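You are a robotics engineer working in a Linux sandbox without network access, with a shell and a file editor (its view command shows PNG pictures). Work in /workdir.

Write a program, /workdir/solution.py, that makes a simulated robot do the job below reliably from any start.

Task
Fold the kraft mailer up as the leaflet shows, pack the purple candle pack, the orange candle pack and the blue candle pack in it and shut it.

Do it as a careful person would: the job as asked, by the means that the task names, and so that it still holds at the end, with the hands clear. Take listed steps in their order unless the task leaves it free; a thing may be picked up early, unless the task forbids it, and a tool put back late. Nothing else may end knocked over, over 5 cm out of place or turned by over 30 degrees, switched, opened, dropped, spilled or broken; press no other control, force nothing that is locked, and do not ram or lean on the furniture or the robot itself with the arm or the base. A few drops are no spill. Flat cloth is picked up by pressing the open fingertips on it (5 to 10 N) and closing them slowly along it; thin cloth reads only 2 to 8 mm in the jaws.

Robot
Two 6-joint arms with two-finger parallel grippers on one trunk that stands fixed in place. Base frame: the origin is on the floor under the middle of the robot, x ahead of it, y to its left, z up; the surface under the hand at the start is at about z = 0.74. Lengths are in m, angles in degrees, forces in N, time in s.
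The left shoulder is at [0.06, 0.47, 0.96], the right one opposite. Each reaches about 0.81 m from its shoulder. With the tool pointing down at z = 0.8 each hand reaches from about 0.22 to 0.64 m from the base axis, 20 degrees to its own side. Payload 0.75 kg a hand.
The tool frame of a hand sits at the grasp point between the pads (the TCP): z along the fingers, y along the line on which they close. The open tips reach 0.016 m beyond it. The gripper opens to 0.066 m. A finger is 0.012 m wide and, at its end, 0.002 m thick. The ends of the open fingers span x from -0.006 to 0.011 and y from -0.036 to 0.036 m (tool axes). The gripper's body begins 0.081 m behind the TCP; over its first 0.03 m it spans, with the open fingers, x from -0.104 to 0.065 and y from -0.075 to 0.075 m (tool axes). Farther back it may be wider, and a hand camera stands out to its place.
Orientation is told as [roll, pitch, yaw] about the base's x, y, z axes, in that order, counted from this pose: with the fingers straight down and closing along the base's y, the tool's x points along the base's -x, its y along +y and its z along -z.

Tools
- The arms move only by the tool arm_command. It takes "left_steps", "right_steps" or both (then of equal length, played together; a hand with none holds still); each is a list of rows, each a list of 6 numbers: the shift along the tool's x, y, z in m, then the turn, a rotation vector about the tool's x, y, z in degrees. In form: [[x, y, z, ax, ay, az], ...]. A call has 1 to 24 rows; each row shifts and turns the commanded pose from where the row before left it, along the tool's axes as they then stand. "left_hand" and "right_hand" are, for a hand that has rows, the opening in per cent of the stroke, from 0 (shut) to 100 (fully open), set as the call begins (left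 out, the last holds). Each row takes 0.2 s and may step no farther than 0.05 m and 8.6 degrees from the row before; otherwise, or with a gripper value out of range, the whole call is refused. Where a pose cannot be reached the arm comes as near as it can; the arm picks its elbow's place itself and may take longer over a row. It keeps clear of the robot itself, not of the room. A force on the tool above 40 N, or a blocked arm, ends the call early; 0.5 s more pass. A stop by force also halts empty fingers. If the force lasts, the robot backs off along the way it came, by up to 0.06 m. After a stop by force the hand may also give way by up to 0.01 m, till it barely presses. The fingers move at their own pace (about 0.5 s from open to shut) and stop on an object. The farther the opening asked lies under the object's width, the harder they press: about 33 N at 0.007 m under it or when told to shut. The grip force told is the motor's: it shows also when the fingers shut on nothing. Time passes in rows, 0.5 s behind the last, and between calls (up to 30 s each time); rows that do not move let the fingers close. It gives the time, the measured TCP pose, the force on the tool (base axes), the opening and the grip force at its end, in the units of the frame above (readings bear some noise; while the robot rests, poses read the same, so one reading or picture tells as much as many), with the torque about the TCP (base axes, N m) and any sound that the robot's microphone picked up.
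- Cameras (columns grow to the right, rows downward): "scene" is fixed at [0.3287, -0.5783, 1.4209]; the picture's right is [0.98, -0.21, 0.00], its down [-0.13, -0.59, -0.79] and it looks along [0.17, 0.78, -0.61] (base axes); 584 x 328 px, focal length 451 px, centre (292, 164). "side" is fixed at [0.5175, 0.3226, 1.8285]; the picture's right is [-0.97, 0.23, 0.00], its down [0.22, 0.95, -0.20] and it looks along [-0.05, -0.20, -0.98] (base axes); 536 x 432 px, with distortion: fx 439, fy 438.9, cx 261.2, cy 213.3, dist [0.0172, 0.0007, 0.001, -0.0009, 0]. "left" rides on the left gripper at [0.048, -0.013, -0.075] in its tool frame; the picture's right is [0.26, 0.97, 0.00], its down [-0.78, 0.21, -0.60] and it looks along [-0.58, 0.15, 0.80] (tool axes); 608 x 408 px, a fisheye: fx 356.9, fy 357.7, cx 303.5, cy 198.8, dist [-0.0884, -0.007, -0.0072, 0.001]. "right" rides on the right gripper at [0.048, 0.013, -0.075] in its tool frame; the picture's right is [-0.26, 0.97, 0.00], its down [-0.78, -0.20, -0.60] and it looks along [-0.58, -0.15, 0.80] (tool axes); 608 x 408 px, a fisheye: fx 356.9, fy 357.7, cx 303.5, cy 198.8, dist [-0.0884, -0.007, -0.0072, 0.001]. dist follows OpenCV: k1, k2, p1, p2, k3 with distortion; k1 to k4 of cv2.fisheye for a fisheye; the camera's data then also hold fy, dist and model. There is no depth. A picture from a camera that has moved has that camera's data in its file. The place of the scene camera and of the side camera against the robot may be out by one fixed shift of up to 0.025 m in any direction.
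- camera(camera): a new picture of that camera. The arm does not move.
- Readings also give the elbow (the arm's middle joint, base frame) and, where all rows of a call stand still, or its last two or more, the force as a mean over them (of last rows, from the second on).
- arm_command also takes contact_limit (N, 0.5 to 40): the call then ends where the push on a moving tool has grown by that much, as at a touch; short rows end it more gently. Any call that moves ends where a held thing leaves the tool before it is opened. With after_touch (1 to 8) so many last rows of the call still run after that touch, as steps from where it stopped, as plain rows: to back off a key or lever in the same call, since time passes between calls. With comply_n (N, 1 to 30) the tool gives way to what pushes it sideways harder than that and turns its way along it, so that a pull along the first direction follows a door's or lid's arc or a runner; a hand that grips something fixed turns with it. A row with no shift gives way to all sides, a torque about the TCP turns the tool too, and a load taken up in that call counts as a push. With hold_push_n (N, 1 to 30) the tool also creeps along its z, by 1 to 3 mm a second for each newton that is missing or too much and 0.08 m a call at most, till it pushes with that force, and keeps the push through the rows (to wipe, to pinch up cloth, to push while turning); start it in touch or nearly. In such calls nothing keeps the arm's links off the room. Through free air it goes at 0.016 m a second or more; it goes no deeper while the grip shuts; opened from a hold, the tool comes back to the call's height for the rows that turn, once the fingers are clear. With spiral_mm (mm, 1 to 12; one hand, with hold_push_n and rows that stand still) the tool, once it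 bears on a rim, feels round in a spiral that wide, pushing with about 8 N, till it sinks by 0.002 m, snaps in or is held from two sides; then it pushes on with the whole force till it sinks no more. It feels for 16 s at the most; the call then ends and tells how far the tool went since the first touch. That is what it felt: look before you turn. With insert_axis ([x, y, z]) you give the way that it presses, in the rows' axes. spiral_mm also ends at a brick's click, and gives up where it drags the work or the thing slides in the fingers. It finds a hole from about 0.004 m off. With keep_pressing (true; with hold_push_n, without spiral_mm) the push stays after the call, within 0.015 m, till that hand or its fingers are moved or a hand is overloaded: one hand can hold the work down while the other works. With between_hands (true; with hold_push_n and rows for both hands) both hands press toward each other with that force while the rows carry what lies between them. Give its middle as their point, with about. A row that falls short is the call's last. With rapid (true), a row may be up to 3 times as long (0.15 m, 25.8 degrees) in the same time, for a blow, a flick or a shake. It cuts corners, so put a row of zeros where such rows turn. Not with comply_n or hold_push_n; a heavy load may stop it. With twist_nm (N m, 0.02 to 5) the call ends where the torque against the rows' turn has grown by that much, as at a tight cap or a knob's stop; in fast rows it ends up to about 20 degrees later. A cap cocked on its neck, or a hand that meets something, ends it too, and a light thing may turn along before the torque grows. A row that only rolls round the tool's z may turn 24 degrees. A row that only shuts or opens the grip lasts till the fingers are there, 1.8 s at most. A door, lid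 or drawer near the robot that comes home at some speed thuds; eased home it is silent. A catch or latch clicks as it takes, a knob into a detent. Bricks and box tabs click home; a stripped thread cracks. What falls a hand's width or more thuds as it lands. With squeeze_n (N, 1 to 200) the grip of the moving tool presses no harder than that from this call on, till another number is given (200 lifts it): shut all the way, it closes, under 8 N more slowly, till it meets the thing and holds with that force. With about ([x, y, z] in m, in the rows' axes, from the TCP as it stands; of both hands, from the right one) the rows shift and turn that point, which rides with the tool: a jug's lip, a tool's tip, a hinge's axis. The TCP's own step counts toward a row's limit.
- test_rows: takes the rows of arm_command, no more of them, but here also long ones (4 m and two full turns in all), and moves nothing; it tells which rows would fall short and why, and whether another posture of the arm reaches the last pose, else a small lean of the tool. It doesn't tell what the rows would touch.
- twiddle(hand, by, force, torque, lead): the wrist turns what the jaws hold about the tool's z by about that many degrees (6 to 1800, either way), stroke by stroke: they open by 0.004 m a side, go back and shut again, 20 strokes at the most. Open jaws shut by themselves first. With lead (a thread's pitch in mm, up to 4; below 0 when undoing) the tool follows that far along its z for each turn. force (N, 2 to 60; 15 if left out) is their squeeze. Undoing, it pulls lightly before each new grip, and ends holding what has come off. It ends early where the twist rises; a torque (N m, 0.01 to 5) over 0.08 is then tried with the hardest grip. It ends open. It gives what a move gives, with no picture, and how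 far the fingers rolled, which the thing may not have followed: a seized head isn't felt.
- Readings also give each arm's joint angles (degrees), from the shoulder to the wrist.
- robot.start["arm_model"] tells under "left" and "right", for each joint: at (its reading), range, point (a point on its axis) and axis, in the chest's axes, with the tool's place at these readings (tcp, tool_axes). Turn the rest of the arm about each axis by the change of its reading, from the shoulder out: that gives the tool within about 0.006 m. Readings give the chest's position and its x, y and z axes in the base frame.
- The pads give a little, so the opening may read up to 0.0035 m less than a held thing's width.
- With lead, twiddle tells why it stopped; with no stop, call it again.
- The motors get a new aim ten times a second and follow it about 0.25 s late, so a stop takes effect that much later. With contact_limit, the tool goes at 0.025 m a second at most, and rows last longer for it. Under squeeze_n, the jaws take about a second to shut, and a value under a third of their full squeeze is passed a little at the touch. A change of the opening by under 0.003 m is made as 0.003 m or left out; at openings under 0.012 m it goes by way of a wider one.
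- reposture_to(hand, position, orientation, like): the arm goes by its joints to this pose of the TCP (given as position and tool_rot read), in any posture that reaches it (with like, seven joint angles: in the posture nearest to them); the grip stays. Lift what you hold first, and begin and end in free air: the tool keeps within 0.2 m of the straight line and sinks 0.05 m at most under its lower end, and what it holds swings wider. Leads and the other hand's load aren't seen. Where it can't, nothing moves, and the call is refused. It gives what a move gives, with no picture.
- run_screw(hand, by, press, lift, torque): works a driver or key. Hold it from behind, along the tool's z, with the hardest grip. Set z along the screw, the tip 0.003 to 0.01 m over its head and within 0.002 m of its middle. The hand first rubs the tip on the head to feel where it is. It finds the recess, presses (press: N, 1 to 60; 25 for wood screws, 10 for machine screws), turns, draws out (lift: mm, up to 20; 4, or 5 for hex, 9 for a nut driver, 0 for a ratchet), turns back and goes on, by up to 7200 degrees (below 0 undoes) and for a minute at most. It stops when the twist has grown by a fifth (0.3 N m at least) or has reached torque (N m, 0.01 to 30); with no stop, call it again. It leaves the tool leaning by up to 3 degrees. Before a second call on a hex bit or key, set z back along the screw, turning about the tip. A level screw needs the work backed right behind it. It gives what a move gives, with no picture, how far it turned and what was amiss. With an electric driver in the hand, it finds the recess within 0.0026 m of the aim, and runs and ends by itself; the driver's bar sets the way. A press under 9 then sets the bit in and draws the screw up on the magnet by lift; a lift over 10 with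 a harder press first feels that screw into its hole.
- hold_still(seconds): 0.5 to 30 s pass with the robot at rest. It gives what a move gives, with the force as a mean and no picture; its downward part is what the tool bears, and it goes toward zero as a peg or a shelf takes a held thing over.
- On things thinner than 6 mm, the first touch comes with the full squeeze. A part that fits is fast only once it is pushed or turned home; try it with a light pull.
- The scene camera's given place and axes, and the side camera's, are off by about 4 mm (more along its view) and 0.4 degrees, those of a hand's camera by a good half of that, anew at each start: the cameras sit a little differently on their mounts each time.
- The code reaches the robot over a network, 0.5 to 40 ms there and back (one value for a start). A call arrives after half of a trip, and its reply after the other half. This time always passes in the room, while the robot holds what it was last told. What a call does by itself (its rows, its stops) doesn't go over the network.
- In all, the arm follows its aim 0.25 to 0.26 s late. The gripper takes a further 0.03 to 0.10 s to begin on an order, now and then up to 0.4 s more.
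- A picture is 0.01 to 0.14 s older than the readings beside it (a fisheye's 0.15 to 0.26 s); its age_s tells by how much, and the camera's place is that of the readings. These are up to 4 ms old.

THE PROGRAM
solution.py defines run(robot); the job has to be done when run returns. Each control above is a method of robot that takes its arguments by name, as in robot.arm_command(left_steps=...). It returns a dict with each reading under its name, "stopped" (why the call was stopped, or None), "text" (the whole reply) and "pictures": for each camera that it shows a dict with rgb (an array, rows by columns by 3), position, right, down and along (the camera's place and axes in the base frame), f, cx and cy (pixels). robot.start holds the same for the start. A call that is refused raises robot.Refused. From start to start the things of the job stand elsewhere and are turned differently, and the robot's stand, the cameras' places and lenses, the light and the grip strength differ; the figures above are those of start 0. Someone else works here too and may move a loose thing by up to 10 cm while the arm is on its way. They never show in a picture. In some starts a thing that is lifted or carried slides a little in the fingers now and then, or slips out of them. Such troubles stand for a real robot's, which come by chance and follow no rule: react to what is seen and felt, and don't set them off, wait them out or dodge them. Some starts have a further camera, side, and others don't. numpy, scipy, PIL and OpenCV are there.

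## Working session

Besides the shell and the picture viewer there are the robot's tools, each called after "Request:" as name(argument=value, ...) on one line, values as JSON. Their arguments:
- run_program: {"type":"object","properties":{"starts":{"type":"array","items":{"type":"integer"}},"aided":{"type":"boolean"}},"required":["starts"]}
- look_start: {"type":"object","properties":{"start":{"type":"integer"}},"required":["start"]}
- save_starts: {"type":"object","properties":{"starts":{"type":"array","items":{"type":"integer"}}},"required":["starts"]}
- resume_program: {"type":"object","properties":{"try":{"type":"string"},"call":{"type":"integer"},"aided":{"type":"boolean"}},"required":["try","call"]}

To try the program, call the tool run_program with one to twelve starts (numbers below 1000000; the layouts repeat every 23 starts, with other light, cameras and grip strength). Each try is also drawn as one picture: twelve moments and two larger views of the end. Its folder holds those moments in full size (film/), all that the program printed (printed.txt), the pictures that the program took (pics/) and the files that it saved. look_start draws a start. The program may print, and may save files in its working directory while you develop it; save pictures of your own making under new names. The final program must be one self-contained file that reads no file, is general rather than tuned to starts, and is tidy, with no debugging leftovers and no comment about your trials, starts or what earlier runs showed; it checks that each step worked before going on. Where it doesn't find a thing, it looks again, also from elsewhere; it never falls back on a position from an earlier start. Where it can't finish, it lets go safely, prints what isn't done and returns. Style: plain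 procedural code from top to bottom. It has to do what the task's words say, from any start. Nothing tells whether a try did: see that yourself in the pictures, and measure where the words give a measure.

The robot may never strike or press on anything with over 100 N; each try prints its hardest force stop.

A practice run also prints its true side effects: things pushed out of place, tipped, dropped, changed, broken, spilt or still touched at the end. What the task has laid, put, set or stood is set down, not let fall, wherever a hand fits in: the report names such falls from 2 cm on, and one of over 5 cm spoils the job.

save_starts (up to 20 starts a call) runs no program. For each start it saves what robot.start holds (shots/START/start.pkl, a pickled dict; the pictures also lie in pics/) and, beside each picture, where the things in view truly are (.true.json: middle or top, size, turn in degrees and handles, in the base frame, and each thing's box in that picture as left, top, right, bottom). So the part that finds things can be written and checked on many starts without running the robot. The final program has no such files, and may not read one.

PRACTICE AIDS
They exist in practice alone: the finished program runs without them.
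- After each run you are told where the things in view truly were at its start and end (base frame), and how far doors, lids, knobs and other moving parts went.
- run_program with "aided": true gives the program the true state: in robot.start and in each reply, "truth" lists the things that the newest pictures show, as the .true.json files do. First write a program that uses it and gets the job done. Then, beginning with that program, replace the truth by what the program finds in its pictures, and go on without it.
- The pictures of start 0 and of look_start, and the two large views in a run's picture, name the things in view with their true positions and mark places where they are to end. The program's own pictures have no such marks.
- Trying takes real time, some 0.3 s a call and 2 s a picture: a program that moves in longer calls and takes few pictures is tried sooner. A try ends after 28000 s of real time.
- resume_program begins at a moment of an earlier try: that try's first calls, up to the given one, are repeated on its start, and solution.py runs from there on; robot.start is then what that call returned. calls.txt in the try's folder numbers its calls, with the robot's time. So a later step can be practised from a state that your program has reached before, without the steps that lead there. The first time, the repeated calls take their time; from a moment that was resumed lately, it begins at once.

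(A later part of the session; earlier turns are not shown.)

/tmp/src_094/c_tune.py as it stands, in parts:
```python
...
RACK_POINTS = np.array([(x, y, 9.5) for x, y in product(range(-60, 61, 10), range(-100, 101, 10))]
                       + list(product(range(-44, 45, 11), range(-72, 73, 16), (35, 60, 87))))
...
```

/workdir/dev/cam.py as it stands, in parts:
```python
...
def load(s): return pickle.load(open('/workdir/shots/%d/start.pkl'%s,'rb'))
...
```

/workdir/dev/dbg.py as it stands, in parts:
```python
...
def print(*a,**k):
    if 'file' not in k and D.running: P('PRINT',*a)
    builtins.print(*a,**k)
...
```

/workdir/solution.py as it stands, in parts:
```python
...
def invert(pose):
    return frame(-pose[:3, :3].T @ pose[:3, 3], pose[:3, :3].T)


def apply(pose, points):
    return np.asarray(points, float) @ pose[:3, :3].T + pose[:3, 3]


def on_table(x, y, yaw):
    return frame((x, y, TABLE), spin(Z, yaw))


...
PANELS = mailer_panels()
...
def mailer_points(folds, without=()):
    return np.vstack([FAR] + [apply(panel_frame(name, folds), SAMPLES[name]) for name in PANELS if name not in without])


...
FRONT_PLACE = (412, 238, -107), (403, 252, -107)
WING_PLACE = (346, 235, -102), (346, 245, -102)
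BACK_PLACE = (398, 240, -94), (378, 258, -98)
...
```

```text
truly, at the end (base frame, m): kraft mailer left wall top middle [0.414, 0.25, 0.807], turned to 88.5 degrees (shut 90.0, open 0.0); kraft mailer left lid wing middle [0.414, 0.239, 0.78], turned to 94.6 degrees (shut 90.0, open 0.0); kraft mailer right wall top middle [0.397, 0.05, 0.807], turned to 90.2 degrees (shut 90.0, open 0.0); kraft mailer left outer wall middle [0.414, 0.253, 0.774], turned to 89.6 degrees (shut 90.0, open 0.0); kraft mailer left inner wall middle [0.414, 0.246, 0.775], turned to 90.8 degrees (shut 90.0, open 0.0); kraft mailer lid middle [0.406, 0.15, 0.804], turned to 91.4 degrees (shut 90.0, open 0.0); kraft mailer right outer wall middle [0.397, 0.047, 0.774], turned to 89.6 degrees (shut 90.0, open 0.0); kraft mailer right lid wing middle [0.399, 0.06, 0.78], turned to 95.0 degrees (shut 90.0, open 0.0); kraft mailer right inner wall middle [0.398, 0.054, 0.775], turned to 89.2 degrees (shut 90.0, open 0.0); order rack middle [0.354, -0.111, 0.756], turned 95.0 degrees; kraft mailer front wall middle [0.351, 0.154, 0.774], turned to 89.3 degrees (shut 90.0, open 0.0); kraft mailer tuck flap middle [0.354, 0.154, 0.773], turned to 88.2 degrees (shut 90.0, open 0.0); kraft mailer back wall middle [0.459, 0.145, 0.774], turned to 91.1 degrees (shut 90.0, open 0.0); red t-shirt middle [0.67, -0.257, 0.767], its own corners (two of the hem, then the upper outer ends) [[0.644, -0.334, 0.745], [0.567, -0.18, 0.745], [0.695, -0.193, 0.745], [0.683, -0.278, 0.745]], the middle of its top edge [0.697, -0.19, 0.746], 19% lying open; plastic tray middle [0.65, -0.27, 0.758], turned -90.0 degrees
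truly, parts that move: kraft mailer right inner wall turns from 90 (shut) to 0 (open) degrees: 0 at the start, 0 to 111.9 on the way, 89.2 at the end; kraft mailer left back ear turns from 90 (shut) to 0 (open) degrees: 0 at the start, -40.8 to 163.1 on the way, 89.5 at the end; kraft mailer back wall turns from 90 (shut) to 0 (open) degrees: -0 at the start, -0 to 151.4 on the way, 91.1 at the end; kraft mailer right front ear turns from 90 (shut) to 0 (open) degrees: -0 at the start, -27.8 to 172 on the way, 89.5 at the end; kraft mailer left lid wing turns from 90 (shut) to 0 (open) degrees: 0 at the start, -17.1 to 166.5 on the way, 94.6 at the end; kraft mailer lid turns from 90 (shut) to 0 (open) degrees: -0 at the start, -2.6 to 91.4 on the way, 91.4 at the end; kraft mailer right wall top turns from 90 (shut) to 0 (open) degrees: 0 at the start, 0 to 98.7 on the way, 90.2 at the end; kraft mailer left outer wall turns from 90 (shut) to 0 (open) degrees: -0 at the start, -0 to 90.6 on the way, 89.6 at the end
The mailer is folded, packed and shut.

start 111: the program ran to its end; ended at 1689 s after 1191 calls; force stops 0; side effects: none; picture: runs/095_start111/film.png
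truly, at the start (base frame, m): kraft mailer middle [0.431, 0.234, 0.741], turned -59.0 degrees; candle pack middle [0.282, -0.127, 0.787], turned -88.0 degrees; kraft mailer inside top [0.435, 0.236, 0.743], turned -59.0 degrees; candle pack middle [0.346, -0.125, 0.787], turned -88.0 degrees; candle pack middle [0.41, -0.122, 0.787], turned -88.0 degrees; kraft mailer front wall middle [0.358, 0.189, 0.741], turned to 0.0 degrees (shut 90.0, open 0.0); order rack middle [0.346, -0.125, 0.756], turned -88.0 degrees; kraft mailer left front ear middle [0.294, 0.295, 0.741], turned to -0.0 degrees (shut 90.0, open 0.0); kraft mailer right front ear middle [0.423, 0.084, 0.741], turned to -0.0 degrees (shut 90.0, open 0.0); kraft mailer left outer wall middle [0.361, 0.35, 0.741], turned to -0.0 degrees (shut 90.0, open 0.0); kraft mailer back wall middle [0.505, 0.279, 0.741], turned to -0.0 degrees (shut 90.0, open 0.0); kraft mailer right outer wall middle [0.502, 0.117, 0.741], turned to -0.0 degrees (shut 90.0, open 0.0); kraft mailer left wall top middle [0.342, 0.38, 0.741], turned to 0.0 degrees (shut 90.0, open 0.0); kraft mailer right wall top middle [0.521, 0.087, 0.741], turned to 0.0 degrees (shut 90.0, open 0.0); kraft mailer left back ear middle [0.44, 0.384, 0.741], turned to 0.0 degrees (shut 90.0, open 0.0); kraft mailer right back ear middle [0.569, 0.172, 0.741], turned to 0.0 degrees (shut 90.0, open 0.0)
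truly, at the end (base frame, m): kraft mailer left wall top middle [0.411, 0.248, 0.806], turned to 90.4 degrees (shut 90.0, open 0.0); kraft mailer right wall top middle [0.391, 0.048, 0.806], turned to 92.6 degrees (shut 90.0, open 0.0); kraft mailer left lid wing middle [0.412, 0.237, 0.78], turned to 95.0 degrees (shut 90.0, open 0.0); kraft mailer left outer wall middle [0.411, 0.251, 0.774], turned to 89.6 degrees (shut 90.0, open 0.0); kraft mailer left inner wall middle [0.411, 0.244, 0.775], turned to 88.9 degrees (shut 90.0, open 0.0); kraft mailer lid middle [0.402, 0.148, 0.804], turned to 91.5 degrees (shut 90.0, open 0.0); kraft mailer right outer wall middle [0.391, 0.045, 0.774], turned to 89.6 degrees (shut 90.0, open 0.0); kraft mailer right lid wing middle [0.394, 0.058, 0.78], turned to 94.0 degrees (shut 90.0, open 0.0); kraft mailer right inner wall middle [0.392, 0.052, 0.774], turned to 86.8 degrees (shut 90.0, open 0.0); order rack middle [0.348, -0.124, 0.756], turned -88.0 degrees; kraft mailer front wall middle [0.347, 0.153, 0.774], turned to 89.4 degrees (shut 90.0, open 0.0); kraft mailer tuck flap middle [0.35, 0.153, 0.773], turned to 88.1 degrees (shut 90.0, open 0.0); kraft mailer back wall middle [0.454, 0.143, 0.774], turned to 91.0 degrees (shut 90.0, open 0.0); red t-shirt middle [0.67, -0.257, 0.767], its own corners (two of the hem, then the upper outer ends) [[0.644, -0.334, 0.745], [0.567, -0.18, 0.745], [0.695, -0.193, 0.745], [0.683, -0.278, 0.745]], the middle of its top edge [0.697, -0.19, 0.746], 19% lying open; plastic tray middle [0.65, -0.27, 0.758], turned -90.0 degrees
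truly, parts that move: kraft mailer front wall turns from 90 (shut) to 0 (open) degrees: 0 at the start, 0 to 147.4 on the way, 89.4 at the end; kraft mailer left front ear turns from 90 (shut) to 0 (open) degrees: -0 at the start, -27.5 to 172 on the way, 89.5 at the end; kraft mailer right front ear turns from 90 (shut) to 0 (open) degrees: -0 at the start, -26.1 to 172 on the way, 89.5 at the end; kraft mailer left outer wall turns from 90 (shut) to 0 (open) degrees: -0 at the start, -0 to 90.5 on the way, 89.6 at the end; kraft mailer back wall turns from 90 (shut) to 0 (open) degrees: -0 at the start, -0.1 to 151 on the way, 91 at the end; kraft mailer right outer wall turns from 90 (shut) to 0 (open) degrees: -0 at the start, -1.7 to 90.6 on the way, 89.6 at the end; kraft mailer left wall top turns from 90 (shut) to 0 (open) degrees: 0 at the start, 0 to 99 on the way, 90.4 at the end; kraft mailer right wall top turns from 90 (shut) to 0 (open) degrees: 0 at the start, -0.1 to 99.1 on the way, 92.6 at the end
The mailer is folded, packed and shut.
```

View /workdir/runs/095_start106/film.png

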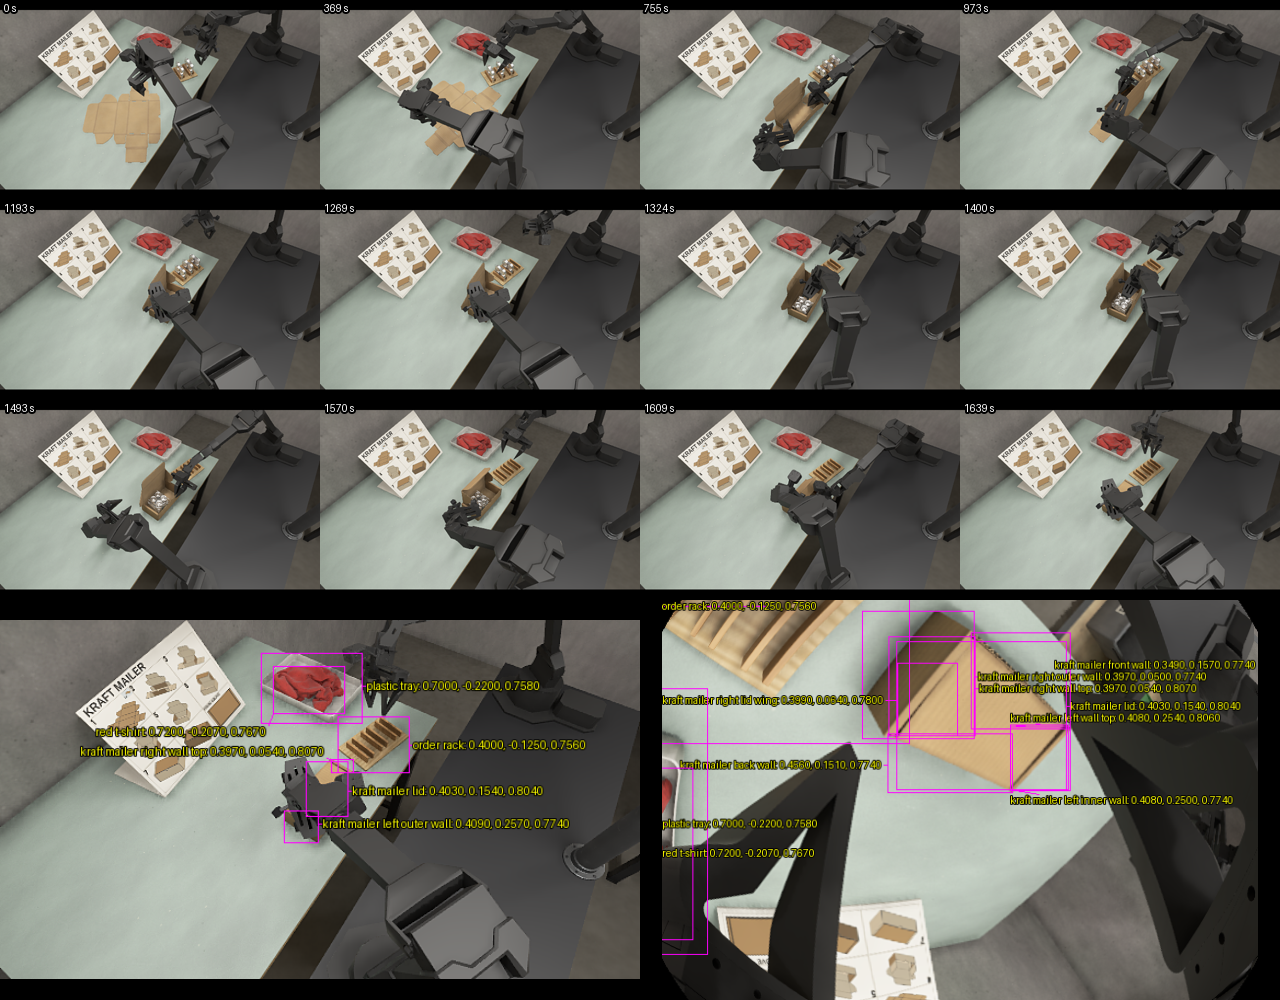

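```bash
cd /workdir && cp solution.py /tmp/solution_095.py && cp -r src /tmp/src_095 && ls runs/095_start106 runs/095_start106/film; ls runs/095_start106/pics | wc -l; ls runs/095_start106/pics | head -100 | tr '\n' ' '; head -c 1500 runs/095_start106/calls.txt; cat dev/mont.py
```

```text
runs/095_start106:
calls.txt
film
film.png
pics
printed.txt
solution.py

runs/095_start106/film:
00_0s.png
01_369s.png
02_755s.png
03_973s.png
04_1193s.png
05_1269s.png
06_1324s.png
07_1400s.png
08_1493s.png
09_1570s.png
10_1609s.png
11_1639s.png
698
000_left.json 000_left.png 000_right.json 000_right.png 000_scene.json 000_scene.png 000_side.json 000_side.png 004_left.json 004_left.png 011_left.json 011_left.png 012_scene.json 012_scene.png 013_side.json 013_side.png 020_left.json 020_left.png 028_left.json 028_left.png 034_left.json 034_left.png 044_left.json 044_left.png 045_scene.json 045_scene.png 046_side.json 046_side.png 054_left.json 054_left.png 061_left.json 061_left.png 067_left.json 067_left.png 074_right.json 074_right.png 075_scene.json 075_scene.png 076_side.json 076_side.png 084_right.json 084_right.png 091_right.json 091_right.png 099_right.json 099_right.png 1007_scene.json 1007_scene.png 1008_side.json 1008_side.png 1009_left.json 1009_left.png 1010_right.json 1010_right.png 1016_scene.json 1016_scene.png 1017_side.json 1017_side.png 1018_left.json 1018_left.png 1019_right.json 1019_right.png 1030_scene.json 1030_scene.png 1031_side.json 1031_side.png 1032_left.json 1032_left.png 1033_right.json 1033_right.png 1037_scene.json 1037_scene.png 1038_side.json 1038_side.png 1039_left.json 1039_left.png 1040_right.json 1040_right.png 1051_scene.json 1051_scene.png 1052_side.json 1052_side.png 1053_left.json 1053_left.png 1066_scene.json 1066_scene.png 1067_side.json 1067_side.png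 1068_left.json 1068_left.png 106_right.json 106_right.png 1078_scene.json 1078_scene.png 1079_side.json 1079_side.png 107_scene.json 107_scene.png 1080_left.json 1080_left.png 1 0.8 s reposture_to
2 1.5 s reposture_to
3 2.5 s hold_still
4 2.5 s camera
5 6.5 s arm_command
6 7.2 s reposture_to
7 8.9 s arm_command
8 9.6 s reposture_to
9 10.6 s hold_still
10 10.6 s camera
11 10.7 s camera
12 10.7 s camera
13 15.2 s arm_command
14 16.5 s reposture_to
15 19.2 s arm_command
16 19.9 s reposture_to
17 20.9 s hold_still
18 20.9 s camera
19 26.9 s arm_command
20 32.2 s arm_command
21 33.7 s arm_command
22 34.4 s reposture_to
23 35.4 s hold_still
24 35.4 s camera
25 41.0 s arm_command
26 43.4 s arm_command
27 44.2 s reposture_to
28 45.2 s hold_still
29 45.2 s camera
30 50.8 s arm_command
31 56.1 s arm_command
32 61.4 s arm_command
33 63.3 s arm_command
34 64.1 s reposture_to
35 65.1 s hold_still
36 65.1 s camera
37 65.1 s camera
38 65.1 s camera
39 69.9 s arm_command
40 71.2 s reposture_to
41 75.3 s arm_command
42 76.0 s reposture_to
43 77.0 s hold_still
44 77.0 s camera
45 82.7 s arm_command
46 87.0 s arm_command
47 87.7 s reposture_to
48 88.7 s hold_still
49 88.7 s camera
50 94.3 s arm_command
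51 97.2 s arm_command
52 98.0 s reposture_to
53 99.0 s hold_still
54 99.0 s camera
55 100.8 s arm_command
56 101.5 s reposture_to
57 103.7 s arm_command
58 104.4 s reposture_to
59 105.4 s hold_still
60 105.4 s camera
61 105.5 s camera
62 105.5 s camera
63 111.4 s arm_command
64 116.9 s arm_command
65 118.2 s arm_command
66 119.0 s reposture_to
67 120.0 s hold_still
68 120.0 s camera
69 121.2 s arm_command
70 122.7 s reposture_to
71 124.0 s arm_command
72 124.7 s repost"""mont.py RUN START 'indices' [cols] [scale] [cams]"""
import sys;sys.path.insert(0,'/workdir/dev')
from off import *
no,s=int(sys.argv[1]),(None if sys.argv[2]=='-' else sys.argv[2]);ims=[]
for i in eval(sys.argv[3]):
    views,e=logged(no,s,i)
    for v in views:
        if len(sys.argv)>6 and v.name not in sys.argv[6].split(','): continue
        im=v.picture['rgb'].copy();cv2.putText(im,'%d %s'%(i,e['tag']),(5,20),0,.7,(255,0,0),2);ims.append(im)
montage(ims,'/workdir/m1.png',cols=int(sys.argv[4]) if len(sys.argv)>4 else 3,scale=float(sys.argv[5]) if len(sys.argv)>5 else .8)
```

```bash
cd /workdir && python3 - <<'E'
import glob,cv2,numpy as np,re,json
fs=sorted(glob.glob('runs/095_start106/pics/*_side.png'),key=lambda f:int(f.split('/')[-1].split('_')[0]))
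print(len(fs))
c=json.load(open(fs[0][:-4]+'.json'));print(c)
p=np.array([0.42,-0.09,0.76])-np.array(c['position'])
u=c['cx']+c['f']*(p@c['right'])/(p@c['along']);v=c['cy']+c['f']*(p@c['down'])/(p@c['along']);print(u,v)
ims=[]
for f in fs:
    im=cv2.imread(f);im=cv2.copyMakeBorder(im,100,100,100,100,0)[int(v)+100-70:int(v)+100+70,int(u)+100-80:int(u)+100+80].copy()
    cv2.drawMarker(im,(80,70),(255,0,0),0,8)
    cv2.putText(im,f.split('/')[-1].split('_')[0],(3,14),0,.5,(0,0,255),1);ims.append(im)
while len(ims)%10: ims.append(0*ims[0])
cv2.imwrite('m1.png',np.vstack([np.hstack(ims[i:i+10]) for i in range(0,len(ims),10)]))
E
```

```text
95
{'position': [0.4133, -0.046, 1.8057], 'right': [0.9026, -0.4304, 0.0], 'down': [-0.4212, -0.8834, -0.2053], 'along': [0.0884, 0.1853, -0.9787], 'f': 525.8, 'cx': 261.2, 'cy': 213.3, 'fy': 525.8, 'dist': [0.0172, 0.0007, 0.001, -0.0009, 0], 'model': 'radial', 'age_s': 0.078}
274.1319494732015 343.0747497127253
```

View /workdir/m1.png

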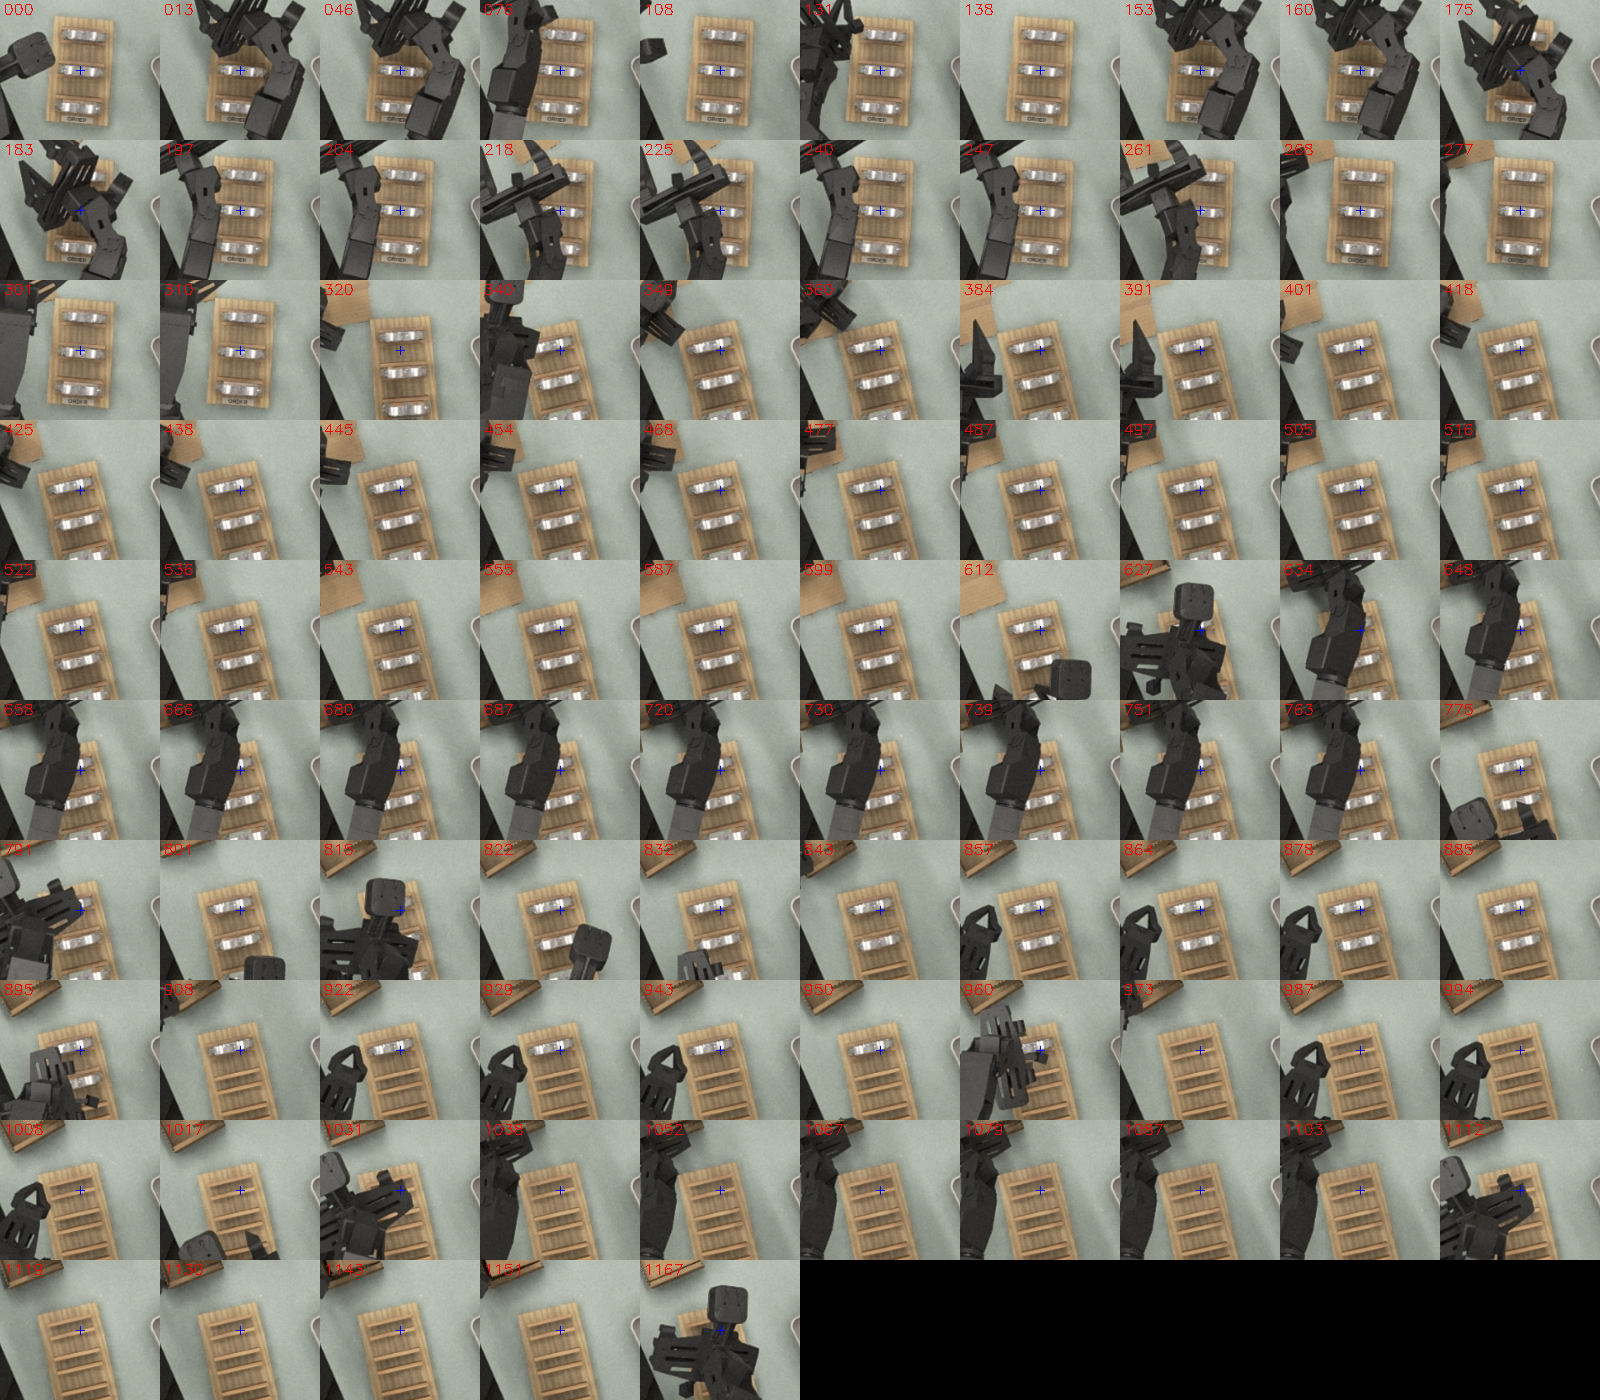

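```bash
cd /workdir && python3 - <<'E'
import glob,cv2,numpy as np,re,json
ims=[]
for n in (247,268,277,301,310,320,340,349,360):
    im=cv2.imread('runs/095_start106/pics/%d_side.png'%n);cv2.putText(im,str(n),(3,24),0,.8,(0,0,255),2);ims.append(im)
cv2.imwrite('m1.png',np.vstack([np.hstack(ims[i:i+3]) for i in range(0,9,3)]))
E
sed -n 1,260p src/d_fold.py
```

```text
# ---------------------------------------------------------------- working on the card
# The left hand works while the right one pins the mailer down.  A piece of work is a list of stages in the
# mailer's frame.  Once the mailer is turned round, that frame is mirrored, so the side worked on is always "left".

EAR, WING = "left front ear", "left wing"
FRONT_PLACE = (412, 238, -107), (403, 252, -107)
WING_PLACE = (346, 235, -102), (346, 245, -102)
BACK_PLACE = (398, 240, -94), (378, 258, -98)
PACK_PLACE = (376, 112, -88), (368, 150, -84)
SHUT_PLACE = (405, 160, -94), (405, 175, -94)
WALL_OF = {EAR: "front", WING: "back"}
ROLL = ("left outer", "left top", "left inner")


def in_room(pose, box=None):
    pose = (job.box if box is None else box) @ pose
    return pose @ np.diag([1, np.sign(np.linalg.det(pose)), 1, 1])


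def stage(pose, gap=0, push=(0, 0, 0), folds=None, touch=()):
    """A hand's pose, its opening and push (N), the folds at that time, and the panels that its tips may touch."""
    return SimpleNamespace(pose=pose, gap=gap, push=np.array(push, float), folds={**job.folds, **(folds or {})}, touch=touch)


def clearance(at):
    """How far the hand stays from the table, the card and the rack at a stage."""
    room = min(hand_clearance(at.pose, at.gap, mailer_points(at.folds, at.touch)), hand_corners(at.pose, at.gap, 40)[:, 2].min() + 4,
               hand_clearance(in_room(at.pose), at.gap, job.obstacles) - 6)
    for name in at.touch:
        room = min(room, hand_clearance(at.pose, at.gap, apply(panel_frame(name, at.folds), SAMPLES[name]), 30) + 6)
    return room


def best_option(hand, options, plan, least):
    """The stages of the option that leaves the hand and the arm most room, and the posture to begin them in."""
    best, chosen = least, None
    for option in options:
        stages = plan(*option)
        room = 8
        for at in stages:
            room = room if room <= best else min(room, clearance(at))
        if room > best:
            play_room, q, _ = best_posture(hand, [in_room(at.pose) for at in stages], (False,))
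            note_option(option, room, play_room)
            if q is not None and min(room, play_room - 4) > best:
                best, chosen = min(room, play_room - 4), (stages, q)
    if chosen is None:
        raise Trouble(f"the {hand} hand finds no room to work")
    return chosen


def still_there():
    """Looks at the mailer once more when a hand has arrived, and tells whether it is still about where it was."""
    before = job.box
    if not locate_mailer(take_views(cameras_on_mailer()), {}) and not job.pinned:
        raise Trouble("the mailer is not where it was")
    return steps_between(before, job.box, 10, 4) < 1


def choose(hand, options, plan, least=-5):
    """Takes the hand to the first stage of the best option.  Returns its stages."""
    options = list(options)
    for _ in range(3):
        stages, q = best_option(hand, options, plan, least)
        travel(hand, q, stages[0].gap)
        if still_there():
            break
    return stages


def play(hand, stages, pace=15.0, squeeze=FULL_SQUEEZE):
    for gap, group in groupby(stages, lambda at: at.gap):
        group = list(group)
        move(hand, [in_room(at.pose) for at in group], pace, gap, squeeze, [job.box[:3, :3] @ at.push for at in group])


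def fingertip(place, tilt, toward, roll, normal=None):
    """Shut fingers that lean by tilt toward an azimuth.  At roll 0 they close in the plane in which they lean,
    at 270 the camera is underneath.  With a normal, they touch a face at place."""
    pose = aim(place, leaning(tilt, toward), spin(Z, toward) @ (-cos(tilt), 0, sin(tilt))) @ turn(Z, roll)
    if normal is not None:
        pose[:3, 3] += normal * (np.abs(normal @ pose[:3, :2]) @ (5, 2))
    return pose


def backed(pose, distance):
    return pose @ shift(z=-distance)


def withdraw(hand, distance=50, up=0):
    """Draws the hand back along the fingers, or more upward where the arm can't follow."""
    for share in (1, 0.7, 0.4, 0):
        raised = shift(z=up) @ goal_of(hand)
        poses = [raised, shift(z=0.6 * distance * (1 - share)) @ backed(raised, share * distance)]
        path = trace(hand, arms[hand].goal, poses)
        if path and min(joint_room(q) for q in path) > -3:
            break
    move(hand, poses)


def rest_of(bend):
    """Where a fold springs back to after it was held at an angle."""
    return 0.63 * (bend - 10)


def unpin():
    if job.pinned:
        job.pinned = False
        if arms["right"].clamping:
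            press("right", 0)
            grip("right", 30)
        withdraw("right", 60, 12)


def pin(*spots, force=27, azimuths=(-113, -100, -126, -140, -155, -87)):
    """Presses the mailer on the table with the right fingertips, at the spot where they have most room."""
    unpin()
    lying = [name for name in PANELS if panel_frame(name, job.folds)[2, 2] > 0.98]

    def plan(place, tilt, toward):
        way = job.box[:3, :3].T @ (cos(toward), sin(toward), 0)
        spot = fingertip((*place, CARD), tilt, np.degrees(np.arctan2(way[1], way[0])), 270, Z)
        return [stage(pose, touch=lying) for pose in (backed(shift(z=12) @ spot, 40), shift(z=12) @ spot, shift(z=-1) @ spot)]

    stages = choose("right", product(spots, (44, 36, 51), azimuths), plan)
    job.pinned, arms["right"].clamping = True, False
    play("right", stages[1:], 12)
    press("right", force)
    say("pin", "right")


def astray():
    return steps_between(job.box, job.place, 17, 6) > 1


def clamp_front(places, force=28):
    """Takes the front wall with the right hand, slides the mailer back to its place if it has strayed, and holds it down."""
    def plan(x, tilt):
        spot = fingertip((x, -WALL_HINGE - 1.5, 44 + max(0, x - 40) / 4), tilt, 0, 270)
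        return [stage(pose, 30) for pose in (backed(shift(z=40) @ spot, 20), shift(z=40) @ spot, spot)]

    stages = choose("right", product(places, (50, 44, 56, 38)), plan)
    job.pinned = arms["right"].clamping = True
    play("right", stages[1:], 12)
    if grip("right", 0) < 0.8:
        raise Trouble("the fingers missed the front wall")
    reposture("right", joints("right"))
    if astray():
        move("right", [job.place @ invert(job.box) @ goal_of("right")], 10)
        job.box = job.place
    press("right", force)
    say("clamp", "right")


def brace(force):
    """Lets the right hand lean (N, in the mailer's frame) against a push that the left one is about to give."""
    arm = arms["right"]
    drive("right", [arm.goal] * 3, pushes=np.linspace(arm.push, arm.push * Z + job.box[:3, :3] @ force, 4)[1:])


def drag_blank(by, askew):
    """Slides the flat blank under the fingertips.  It follows about half of the way, and turns if pulled off its middle."""
    middle, aside = apply(job.box, (0, 58, CARD - 1)), np.cross(Z, unit(by))
    for lever, ahead, share in ((140, -0.25, 1), (110, -0.25, 1), (110, 0, 0.8), (80, -0.3, 0.7), (40, 0.2, 0.5), (0, -0.25, 0.5)):
        start = aim(middle + lever * np.clip(askew / 12, -1, 1) * aside + ahead * by, -Z, aside)
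        end = frame(share * by) @ start
        if best_posture("left", [shift(z=30) @ start, start, end])[0] > 0 and np.linalg.norm(end[:2, 3] - SHOULDER["left"][:2]) < 570:
            break
    roll = reach("left", [shift(z=30) @ start, start, end], 30)
    if not still_there():
        return
    move("left", [start @ roll], 10)
    press("left", 12)
    move("left", [end @ roll], 30, pushes=[np.maximum(arms["left"].push, -18)])
    withdraw("left", 50, 12)
    job.box = frame(0.5 * share * by) @ job.box


def raise_edge(hinge_x, edge_x, y, push=11, top=62):
    """Lifts a flap off the table: one open fingertip pushes on its edge and carries it round its fold."""
    hinge, gap = np.array([hinge_x, y, 0.0]), 28
    to_pin = apply(invert(job.box), pose_of("right")[:3, 3]) - (edge_x, y, 0)
    slant = to_pin[1] / to_pin[0]

    def ray(angle):
        return np.array([-cos(angle), 0, sin(angle)])

    def at(radius, angle, z=0, force=(0, 0, 0), turned=None):
        tilt = 14 - 0.7 * (angle if turned is None else turned)
        along, up = np.array([sin(tilt), 0, -cos(tilt)]), np.array([cos(tilt), 0, sin(tilt)])
        force = force + force[0] * slant * Y
        return stage(aim(hinge + radius * ray(angle) + z * Z + up * gap / 2, along, up) @ roll, gap, force)

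    def fingertip_at():
        return min((apply(invert(job.box) @ pose_of("left"), side * gap / 2 * Y) - hinge for side in (1, -1)), key=lambda tip: tip[0])

    radius, roll = hinge_x - edge_x, np.eye(4)
    outline = [at(radius + 8, 0, 35), at(radius + 8, 0), at(radius, top / 2), at(radius, top), at(radius + 20, 20, 40)]
    roll = reach("left", [in_room(step.pose) for step in outline], gap)
    if not still_there():
        raise Trouble("the blank has moved")
    play("left", [at(radius + 8, 0, 8)], 12)
    settle("left")
    play("left", [at(radius + 8, 0, -1)], 5)
    press("left", 6)
    brace(-4 * X)
    down = arms["left"].push[2]
    play("left", [at(radius + r, 0, -1, ((push - 1.2 * down) * share, 0, down))
                  for r, share in zip(np.linspace(6, -4, 6), (0.4, 0.6, 0.8, 1, 1, 1))]
         + [at(radius - 4, 0, -1, (push - 1.2 * down * share, 0, down * share)) for share in (0.75, 0.5, 0.25, 0)])
    say("in", "left")
    radius = -fingertip_at()[0] - 1
    play("left", [at(radius, angle, 0, -push * ray(angle)) for angle in [0, 1, 2, 4, 7, 10, *np.linspace(14, top, 9)]])
    say("arc", "left")
    lag = np.clip(top - np.degrees(np.arctan2(fingertip_at()[2], -fingertip_at()[0])), 0, 16)
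    play("left", [at(radius, top + part * lag, 0, -push * ray(top), top) for part in (0.5, 1)])
    say("arc", "left")
    wait(2)
    play("left", [at(radius + r, top * part, 0, -push * share * ray(top * part))
                  for r, part, share in ((0, 0.85, 1), (0, 0.7, 0.8), (0, 0.55, 0.6), (2, 0.5, 0.3), (8, 0.45, 0), (14, 0.45, 0))]
         + [at(radius + 20, 20, 40)])
    brace(0 * X)


# where the fingers pinch a raised flap, in the flap's own frame
PINCHES = {WING: aim((-132, 172, 0), (sin(78), -cos(78), 0), Z), EAR: aim((-131, -87, 0), (sin(68), cos(68), 0), Z)}


def pinch_pose(flap, wall, angle, box=None):
    return in_room(panel_frame(flap, {WALL_OF[flap]: wall, flap: angle}) @ PINCHES[flap], box)


def way_to_pinch(flap, angle):
    """The poses by which the fingers slide onto a flap that stands at an angle, and lift it further."""
    entry = pinch_pose(flap, 0, angle)
    entry = turn(job.box[:3, 1], 39 - angle, entry[:3, 3]) @ entry
    return [backed(entry, 32), entry, pinch_pose(flap, 0, 52)]


def take_flap(flap, later):
    """Pinches a raised flap, and takes the blank by it to the first of the later poses."""
    roll = reach("left", way_to_pinch(flap, job.folds[flap]) + later, 28)
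    if not still_there():
        raise Trouble("the blank has moved")
    way = way_to_pinch(flap, job.folds[flap])
    move("left", [way[1] @ roll], 12)
    say("entered", "left")
    if grip("left", 0) < 0.8:
        raise Trouble(f"the fingers missed the {flap}")
    move("left", [way[2] @ roll, later[0] @ roll], 20)
    job.folds[flap] = 52


def swing_flap(flap, steps, pace):
    """Takes the pinched flap and its wall through pairs of angles."""
    grasp, poses = invert(job.box @ panel_frame(flap, job.folds)) @ goal_of("left"), []
    for job.folds[WALL_OF[flap]], job.folds[flap] in steps:
        poses.append(job.box @ panel_frame(flap, job.folds) @ grasp)
```

View /workdir/m1.png

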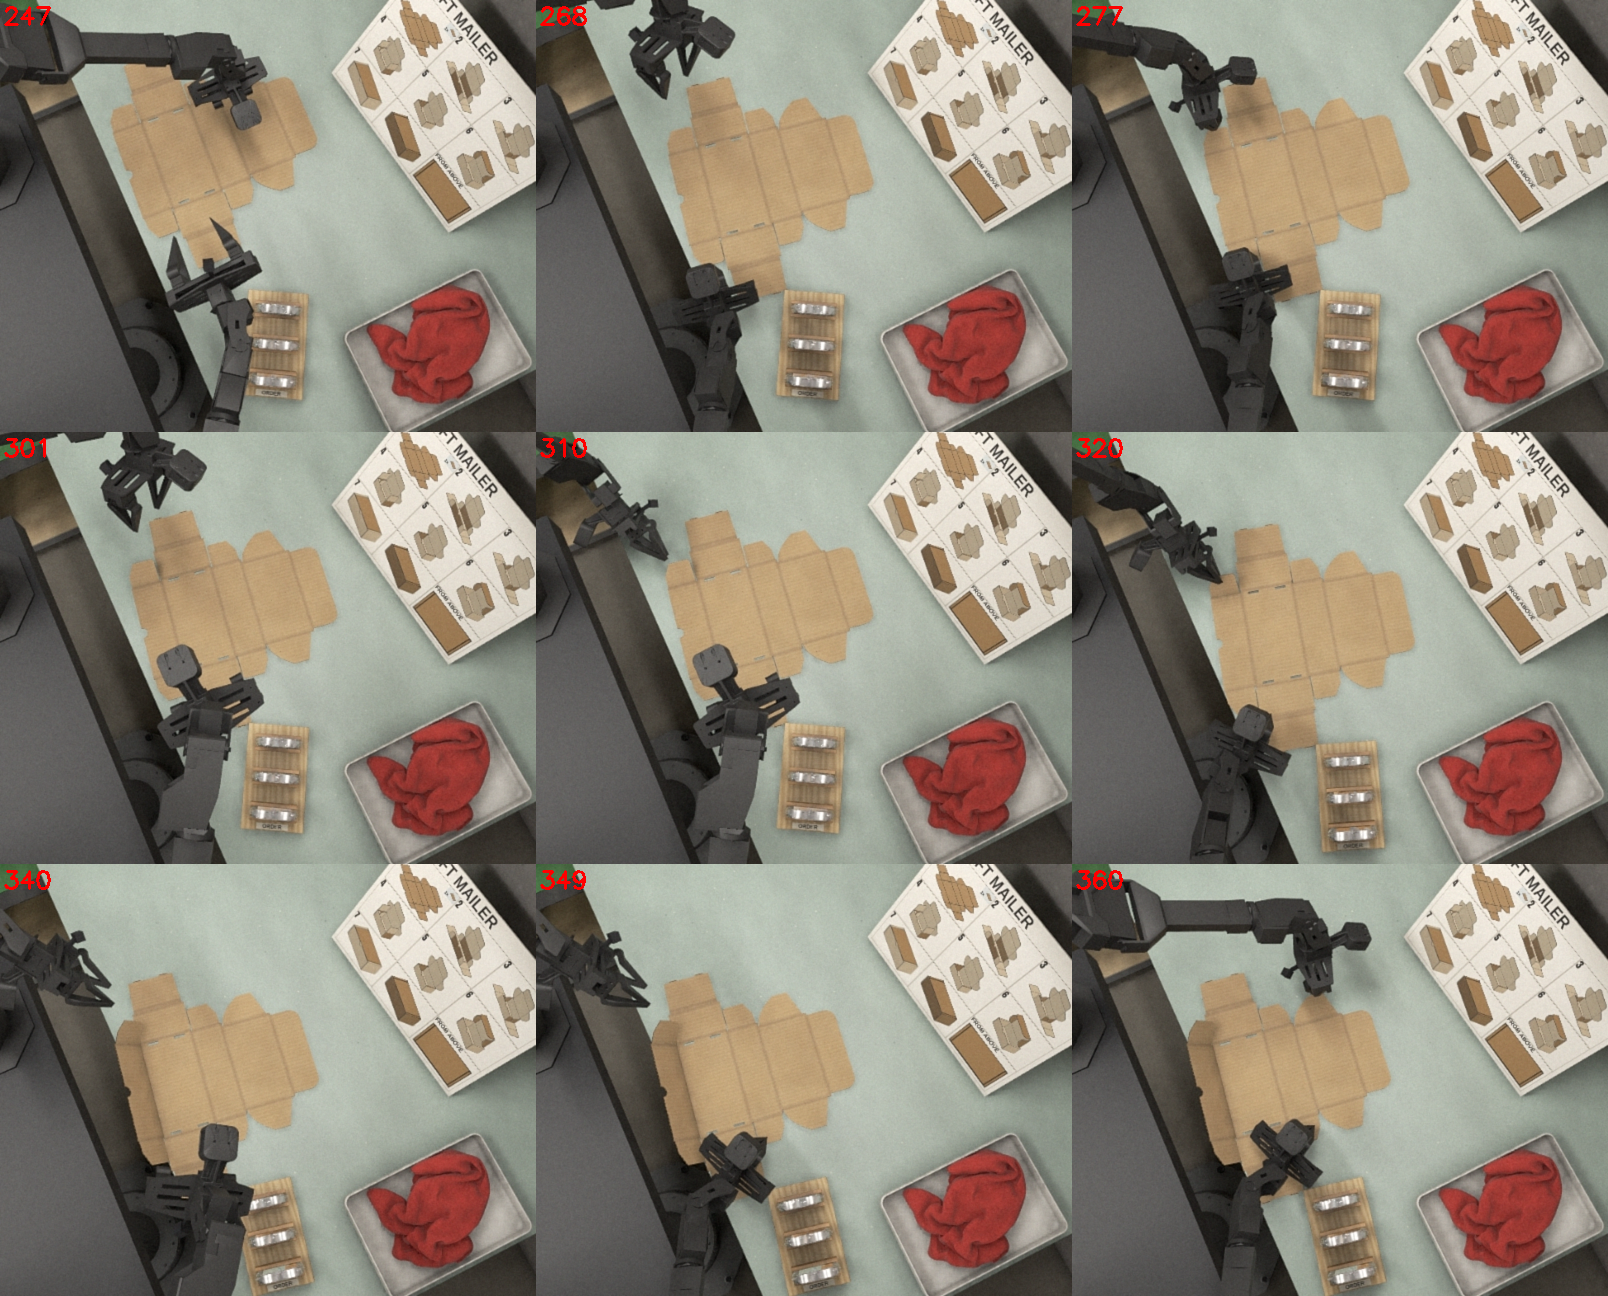

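```bash
cd /workdir && sed -n 260,330p src/d_fold.py; grep -n "def station" -B3 -A32 src/c_tune.py; grep -n "def find_rack" -A40 src/c_tune.py; cat dev/d.sh; ls dev
```

```text
        poses.append(job.box @ panel_frame(flap, job.folds) @ grasp)
    move("left", poses, pace)


FRONT_SWING = ((0, 52), (25, 52), (52, 45), (75, 30), (95, 15), (75, 30), (52, 27))
BACK_SWING = ((0, 52), (15, 50), (30, 45), (50, 35), (70, 20), (95, 8), (112, 0), (128, -8), (144, -18))


def front_swing():
    return ([pinch_pose(EAR, wall, ear, station(*FRONT_PLACE)) for wall, ear in FRONT_SWING]
            + [pinch_pose(EAR, *FRONT_SWING[-1], station(*WING_PLACE))])


def swing_front_wall():
    """Takes the blank to its place by the raised ear, swings the front wall up, and takes the blank on."""
    take_flap(EAR, front_swing())
    job.box = station(*FRONT_PLACE)
    pin((140, 0))
    swing_flap(EAR, FRONT_SWING[1:5], 15)
    wait(5)
    snap("scene", "swung")
    swing_flap(EAR, FRONT_SWING[5:], 15)
    unpin()
    move("left", [station(*WING_PLACE) @ invert(job.box) @ goal_of("left")], 20)
    job.box = station(*WING_PLACE)
    grip("left", 24)
    withdraw("left", 45)


def swing_back_wall():
    """Takes the blank to its place by the raised wing and swings the back wall over, with the lid in line."""
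    take_flap(WING, [pinch_pose(WING, wall, wing, station(*BACK_PLACE)) for wall, wing in BACK_SWING])
    job.box = job.place = station(*BACK_PLACE)
    pin((168, 0), (140, 0))
    swing_flap(WING, BACK_SWING[1:], 20)
    wait(9)
    snap("scene", "swung")
    swing_flap(WING, ((128, -12), (112, -4), (98, 10), (86, 10), (78, 0)), 20)
    grip("left", 30)
    withdraw("left")


def wall_face(end, angle, x, height):
    """A place on the outer face of the front or back wall, and the face's normal."""
    pose = panel_frame(end, {end: angle})
    return apply(pose, (x, ENDS[end] * (WALL_HINGE + height), -CARD / 2)), -pose[:3, 2]


def crease_wall(end, options, force=19, bend=146):
    """Pushes a wall far over and holds it down, so that it springs back to upright."""
    e, now = ENDS[end], job.folds[end]

    def plan(x, first_tilt, last_tilt, toward, roll):
        def at(angle, strain, away=0):
            place, normal = wall_face(end, angle, x, 55)
            push = -0.11 * strain * normal - e * Y * np.interp(angle, (50, 80), (4, 0)) * (not away) - Z * strain / 25
            if angle < 65 and end == "front":
                place, normal = wall_face(end, angle, x, 65)[0] + (0, 5, -9), -Y
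            pose = fingertip(place + e * away * Y, np.interp(angle, (now, bend), (first_tilt, last_tilt)), toward, roll, normal)
            return stage(pose, 0, push, {end: now if away else angle}, () if away else (end,))

        near = at(now, 0, 14)
        down = [at(angle, angle - max(now, rest_of(angle))) for angle in np.linspace(now, bend, 16)]
        up = [at(angle, max(0, angle - 88)) for angle in np.linspace(bend, 84, 9)]
        return [stage(backed(near.pose, 40)), near] + down + up + [stage(at(84, 0, 14).pose, folds={end: 84})]

    stages = choose("left", options, plan, -11)
    play("left", stages[1:18], 10)
    press("left", force)
    say("creased", "left")
    wait(9)
240-    return agreement(rack, views)[1] > 0.6 and steps_between(rack.pose, job.rack, 6, 4) < 1
241-
242-
243:def station(usual, clear):
244-    """The place at which to work: the usual one (x, y, yaw), or one toward the other if the rack is in the way."""
245-    rack, points = cKDTree(job.obstacles[:, :2]), mailer_points(job.folds)
246-    places = [on_table(*place) for place in np.linspace(usual, clear, 4)]
247-    return max(places, key=lambda place: min(12, rack.query(apply(place, points[points[:, 2] < 90])[:, :2])[0].min()))
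215:def find_rack():
216-    """Looks for the rack from afar, and then from straight above, where no pack hides its edges."""
217-    for x, y in ((380, -190), (330, -330), (470, -80)):
218-        watch("right", [(x - 40, y - 30, 1080), (x - 70, y - 60, 1050)], (x, y, TABLE))
219-        rack = locate_rack(take_views(fixed_cameras() + ["right"]), on_table(x, y, 0), 230)
220-        middle = rack.pose[:3, 3]
221-        watch("right", [middle + (0, 0, 300), middle + (-25, -25, 290), middle + (-60, -60, 290)], middle)
222-        views = take_views(["right"])
223-        rack = locate_rack(views, rack.pose, 110)
224-        count, share = agreement(rack, views)
225-        if count > 70 and share > 0.8:
226-            if job.rack is not None and rack.pose[:3, 0] @ job.rack[:3, 0] < 0:
227-                rack.pose = rack.pose @ HALF_TURN
228-            job.rack, job.obstacles = rack.pose, apply(rack.pose, RACK_POINTS)
229-            return views[0]
230-    raise Trouble("the rack is not to be seen")
231-
232-
233-def rack_still_there():
234-    """Looks at the rack once more when the right hand has arrived over it."""
235-    views = take_views(fixed_cameras() + ["right"])
236-    rack = SimpleNamespace(model=RACK, pose=job.rack, folds={})
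237-    for view in views:
238-        blot_mailer(view)
239-    fit(rack, views, {"pose": (5, 5, 2)}, (6, 4, 3))
240-    return agreement(rack, views)[1] > 0.6 and steps_between(rack.pose, job.rack, 6, 4) < 1
241-
242-
243-def station(usual, clear):
244-    """The place at which to work: the usual one (x, y, yaw), or one toward the other if the rack is in the way."""
245-    rack, points = cKDTree(job.obstacles[:, :2]), mailer_points(job.folds)
246-    places = [on_table(*place) for place in np.linspace(usual, clear, 4)]
247-    return max(places, key=lambda place: min(12, rack.query(apply(place, points[points[:, 2] < 90])[:, :2])[0].min()))
#!/bin/bash
# d.sh "start seed" ... : dry runs, two at a time, with a digest
export OMP_NUM_THREADS=1 OPENBLAS_NUM_THREADS=1; cd /workdir
printf '%s\n' "$@" | xargs -P2 -I{} sh -c 'python3 dev/dry.py {} > "/tmp/dry/{}.txt" 2>&1'
for a in "$@"; do echo "== $a: $(grep -c drag_blank "/tmp/dry/$a.txt") drags; $(grep 'room pack' "/tmp/dry/$a.txt" | cut -d' ' -f8- | tr '\n' ';') $(tail -2 "/tmp/dry/$a.txt" | head -1)"; grep -E "PRINT|FAILED|Error" "/tmp/dry/$a.txt" | uniq -f2 | cut -c1-170; done
__pycache__
c1.py
c2.py
c3.py
c4.py
cam.py
chk.py
d.sh
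dbg.py
dry.py
e1.py
e10.py
e11.py
e12.py
e13.py
e14.py
e15.py
e16.py
e17.py
e18.py
e19.py
e2.py
e20.py
e21.py
e22.py
e23.py
e24.py
e25.py
e26.py
e27.py
e28.py
e29.py
e3.py
e30.py
e31.py
e32.py
e33.py
e34.py
e4.py
e5.py
e6.py
e7.py
e8.py
e9.py
ed.py
ev.py
f1.py
final.py
lib.py
lid.py
lidfit.py
mk.sh
mont.py
o.sh
off.py
ops1.py
ops2.py
ops3.py
ops4.py
ops5.py
opt.py
ov.py
packs.py
reg.py
s1.py
s2.py
s3.py
s4.py
s5.py
s6.py
s7.py
s8.py
s9.py
see.py
sum.sh
sv.py
t1.py
t2.py
t3.py
t4.py
t5.py
t50.py
t6.py
t7.py
t8.py
t9.py
tab.py
variant.txt
vis.py
way.py
```

```bash
cd /workdir && cat > /tmp/q.py <<'E'
import sys;sys.path.insert(0,'/workdir')
from solution import *
import glob,json
racks={}
for d in sorted(glob.glob('shots/*'),key=lambda s:int(s.split('/')[1]) if s.split('/')[1].isdigit() else 0):
    s=d.split('/')[1]
    if not s.isdigit(): continue
    for f in glob.glob(d+'/pics/*.true.json'):
        t=json.load(open(f))
        t=t if isinstance(t,list) else t.get('things',t)
        for x in t:
            if 'rack' in x['name']: racks.setdefault(int(s)%23,x)
print(list(racks.values())[0])
flat=mailer_points(dict.fromkeys(PANELS,0.0))
for k,x in sorted(racks.items()):
    m=x.get('middle');yaw=[v for kk,v in x.items() if 'turn' in kk][0]
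    R=on_table(m[0]*1000,m[1]*1000,yaw)
    loc=lambda P:(np.abs(apply(invert(R)@on_table(*P),flat)[:,:2])-np.abs(RACK_POINTS[:,:2]).max(0))
    def cl(P):
        o=loc(P);return (np.linalg.norm(np.maximum(o,0),axis=1)+np.minimum(o.max(1),0)).min()
    print(k,np.round(np.array(m[:2])*1000),yaw,[[int(cl(p)) for p in P] for P in (FRONT_PLACE,WING_PLACE,BACK_PLACE)])
print(np.abs(RACK_POINTS).max(0),RACK_POINTS.shape)
E
python3 /tmp/q.py; grep -n "RACK" src/c_see.py src/c_tune.py | head -20; grep -h "start 14\b\|start 37\b" -r runs/*/printed.txt 2>/dev/null | head -3; ls -d runs/*start14 runs/*start37
```

```text
{'name': 'order rack', 'centre': [0.368, -0.09, 0.756], 'size': [0.12, 0.2, 0.033], 'yaw': -89.0, 'tilt': 0, 'foot_top_z': [0.74, 0.773], 'box': [234, 96, 320, 156]}
src/c_see.py:23:RACK = model_of({"base": mirrored([(60, -100), (60, 100)])}, 9.5)
src/c_tune.py:128:RACK_POINTS = np.array([(x, y, 9.5) for x, y in product(range(-60, 61, 10), range(-100, 101, 10))]
src/c_tune.py:207:    rack = SimpleNamespace(model=RACK, pose=pose, folds={})
src/c_tune.py:228:            job.rack, job.obstacles = rack.pose, apply(rack.pose, RACK_POINTS)
src/c_tune.py:236:    rack = SimpleNamespace(model=RACK, pose=job.rack, folds={})
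runs/082_start14
runs/083_start14
runs/085_start14
runs/086_start14
runs/092_start37
runs/093_start37Traceback (most recent call last):
  File "/tmp/q.py", line 16, in <module>
    m=x.get('middle');yaw=[v for kk,v in x.items() if 'turn' in kk][0]
                          ~~~~~~~~~~~~~~~~~~~~~~~~~~~~~~~~~~~~~~~~~^^^
IndexError: list index out of range
```

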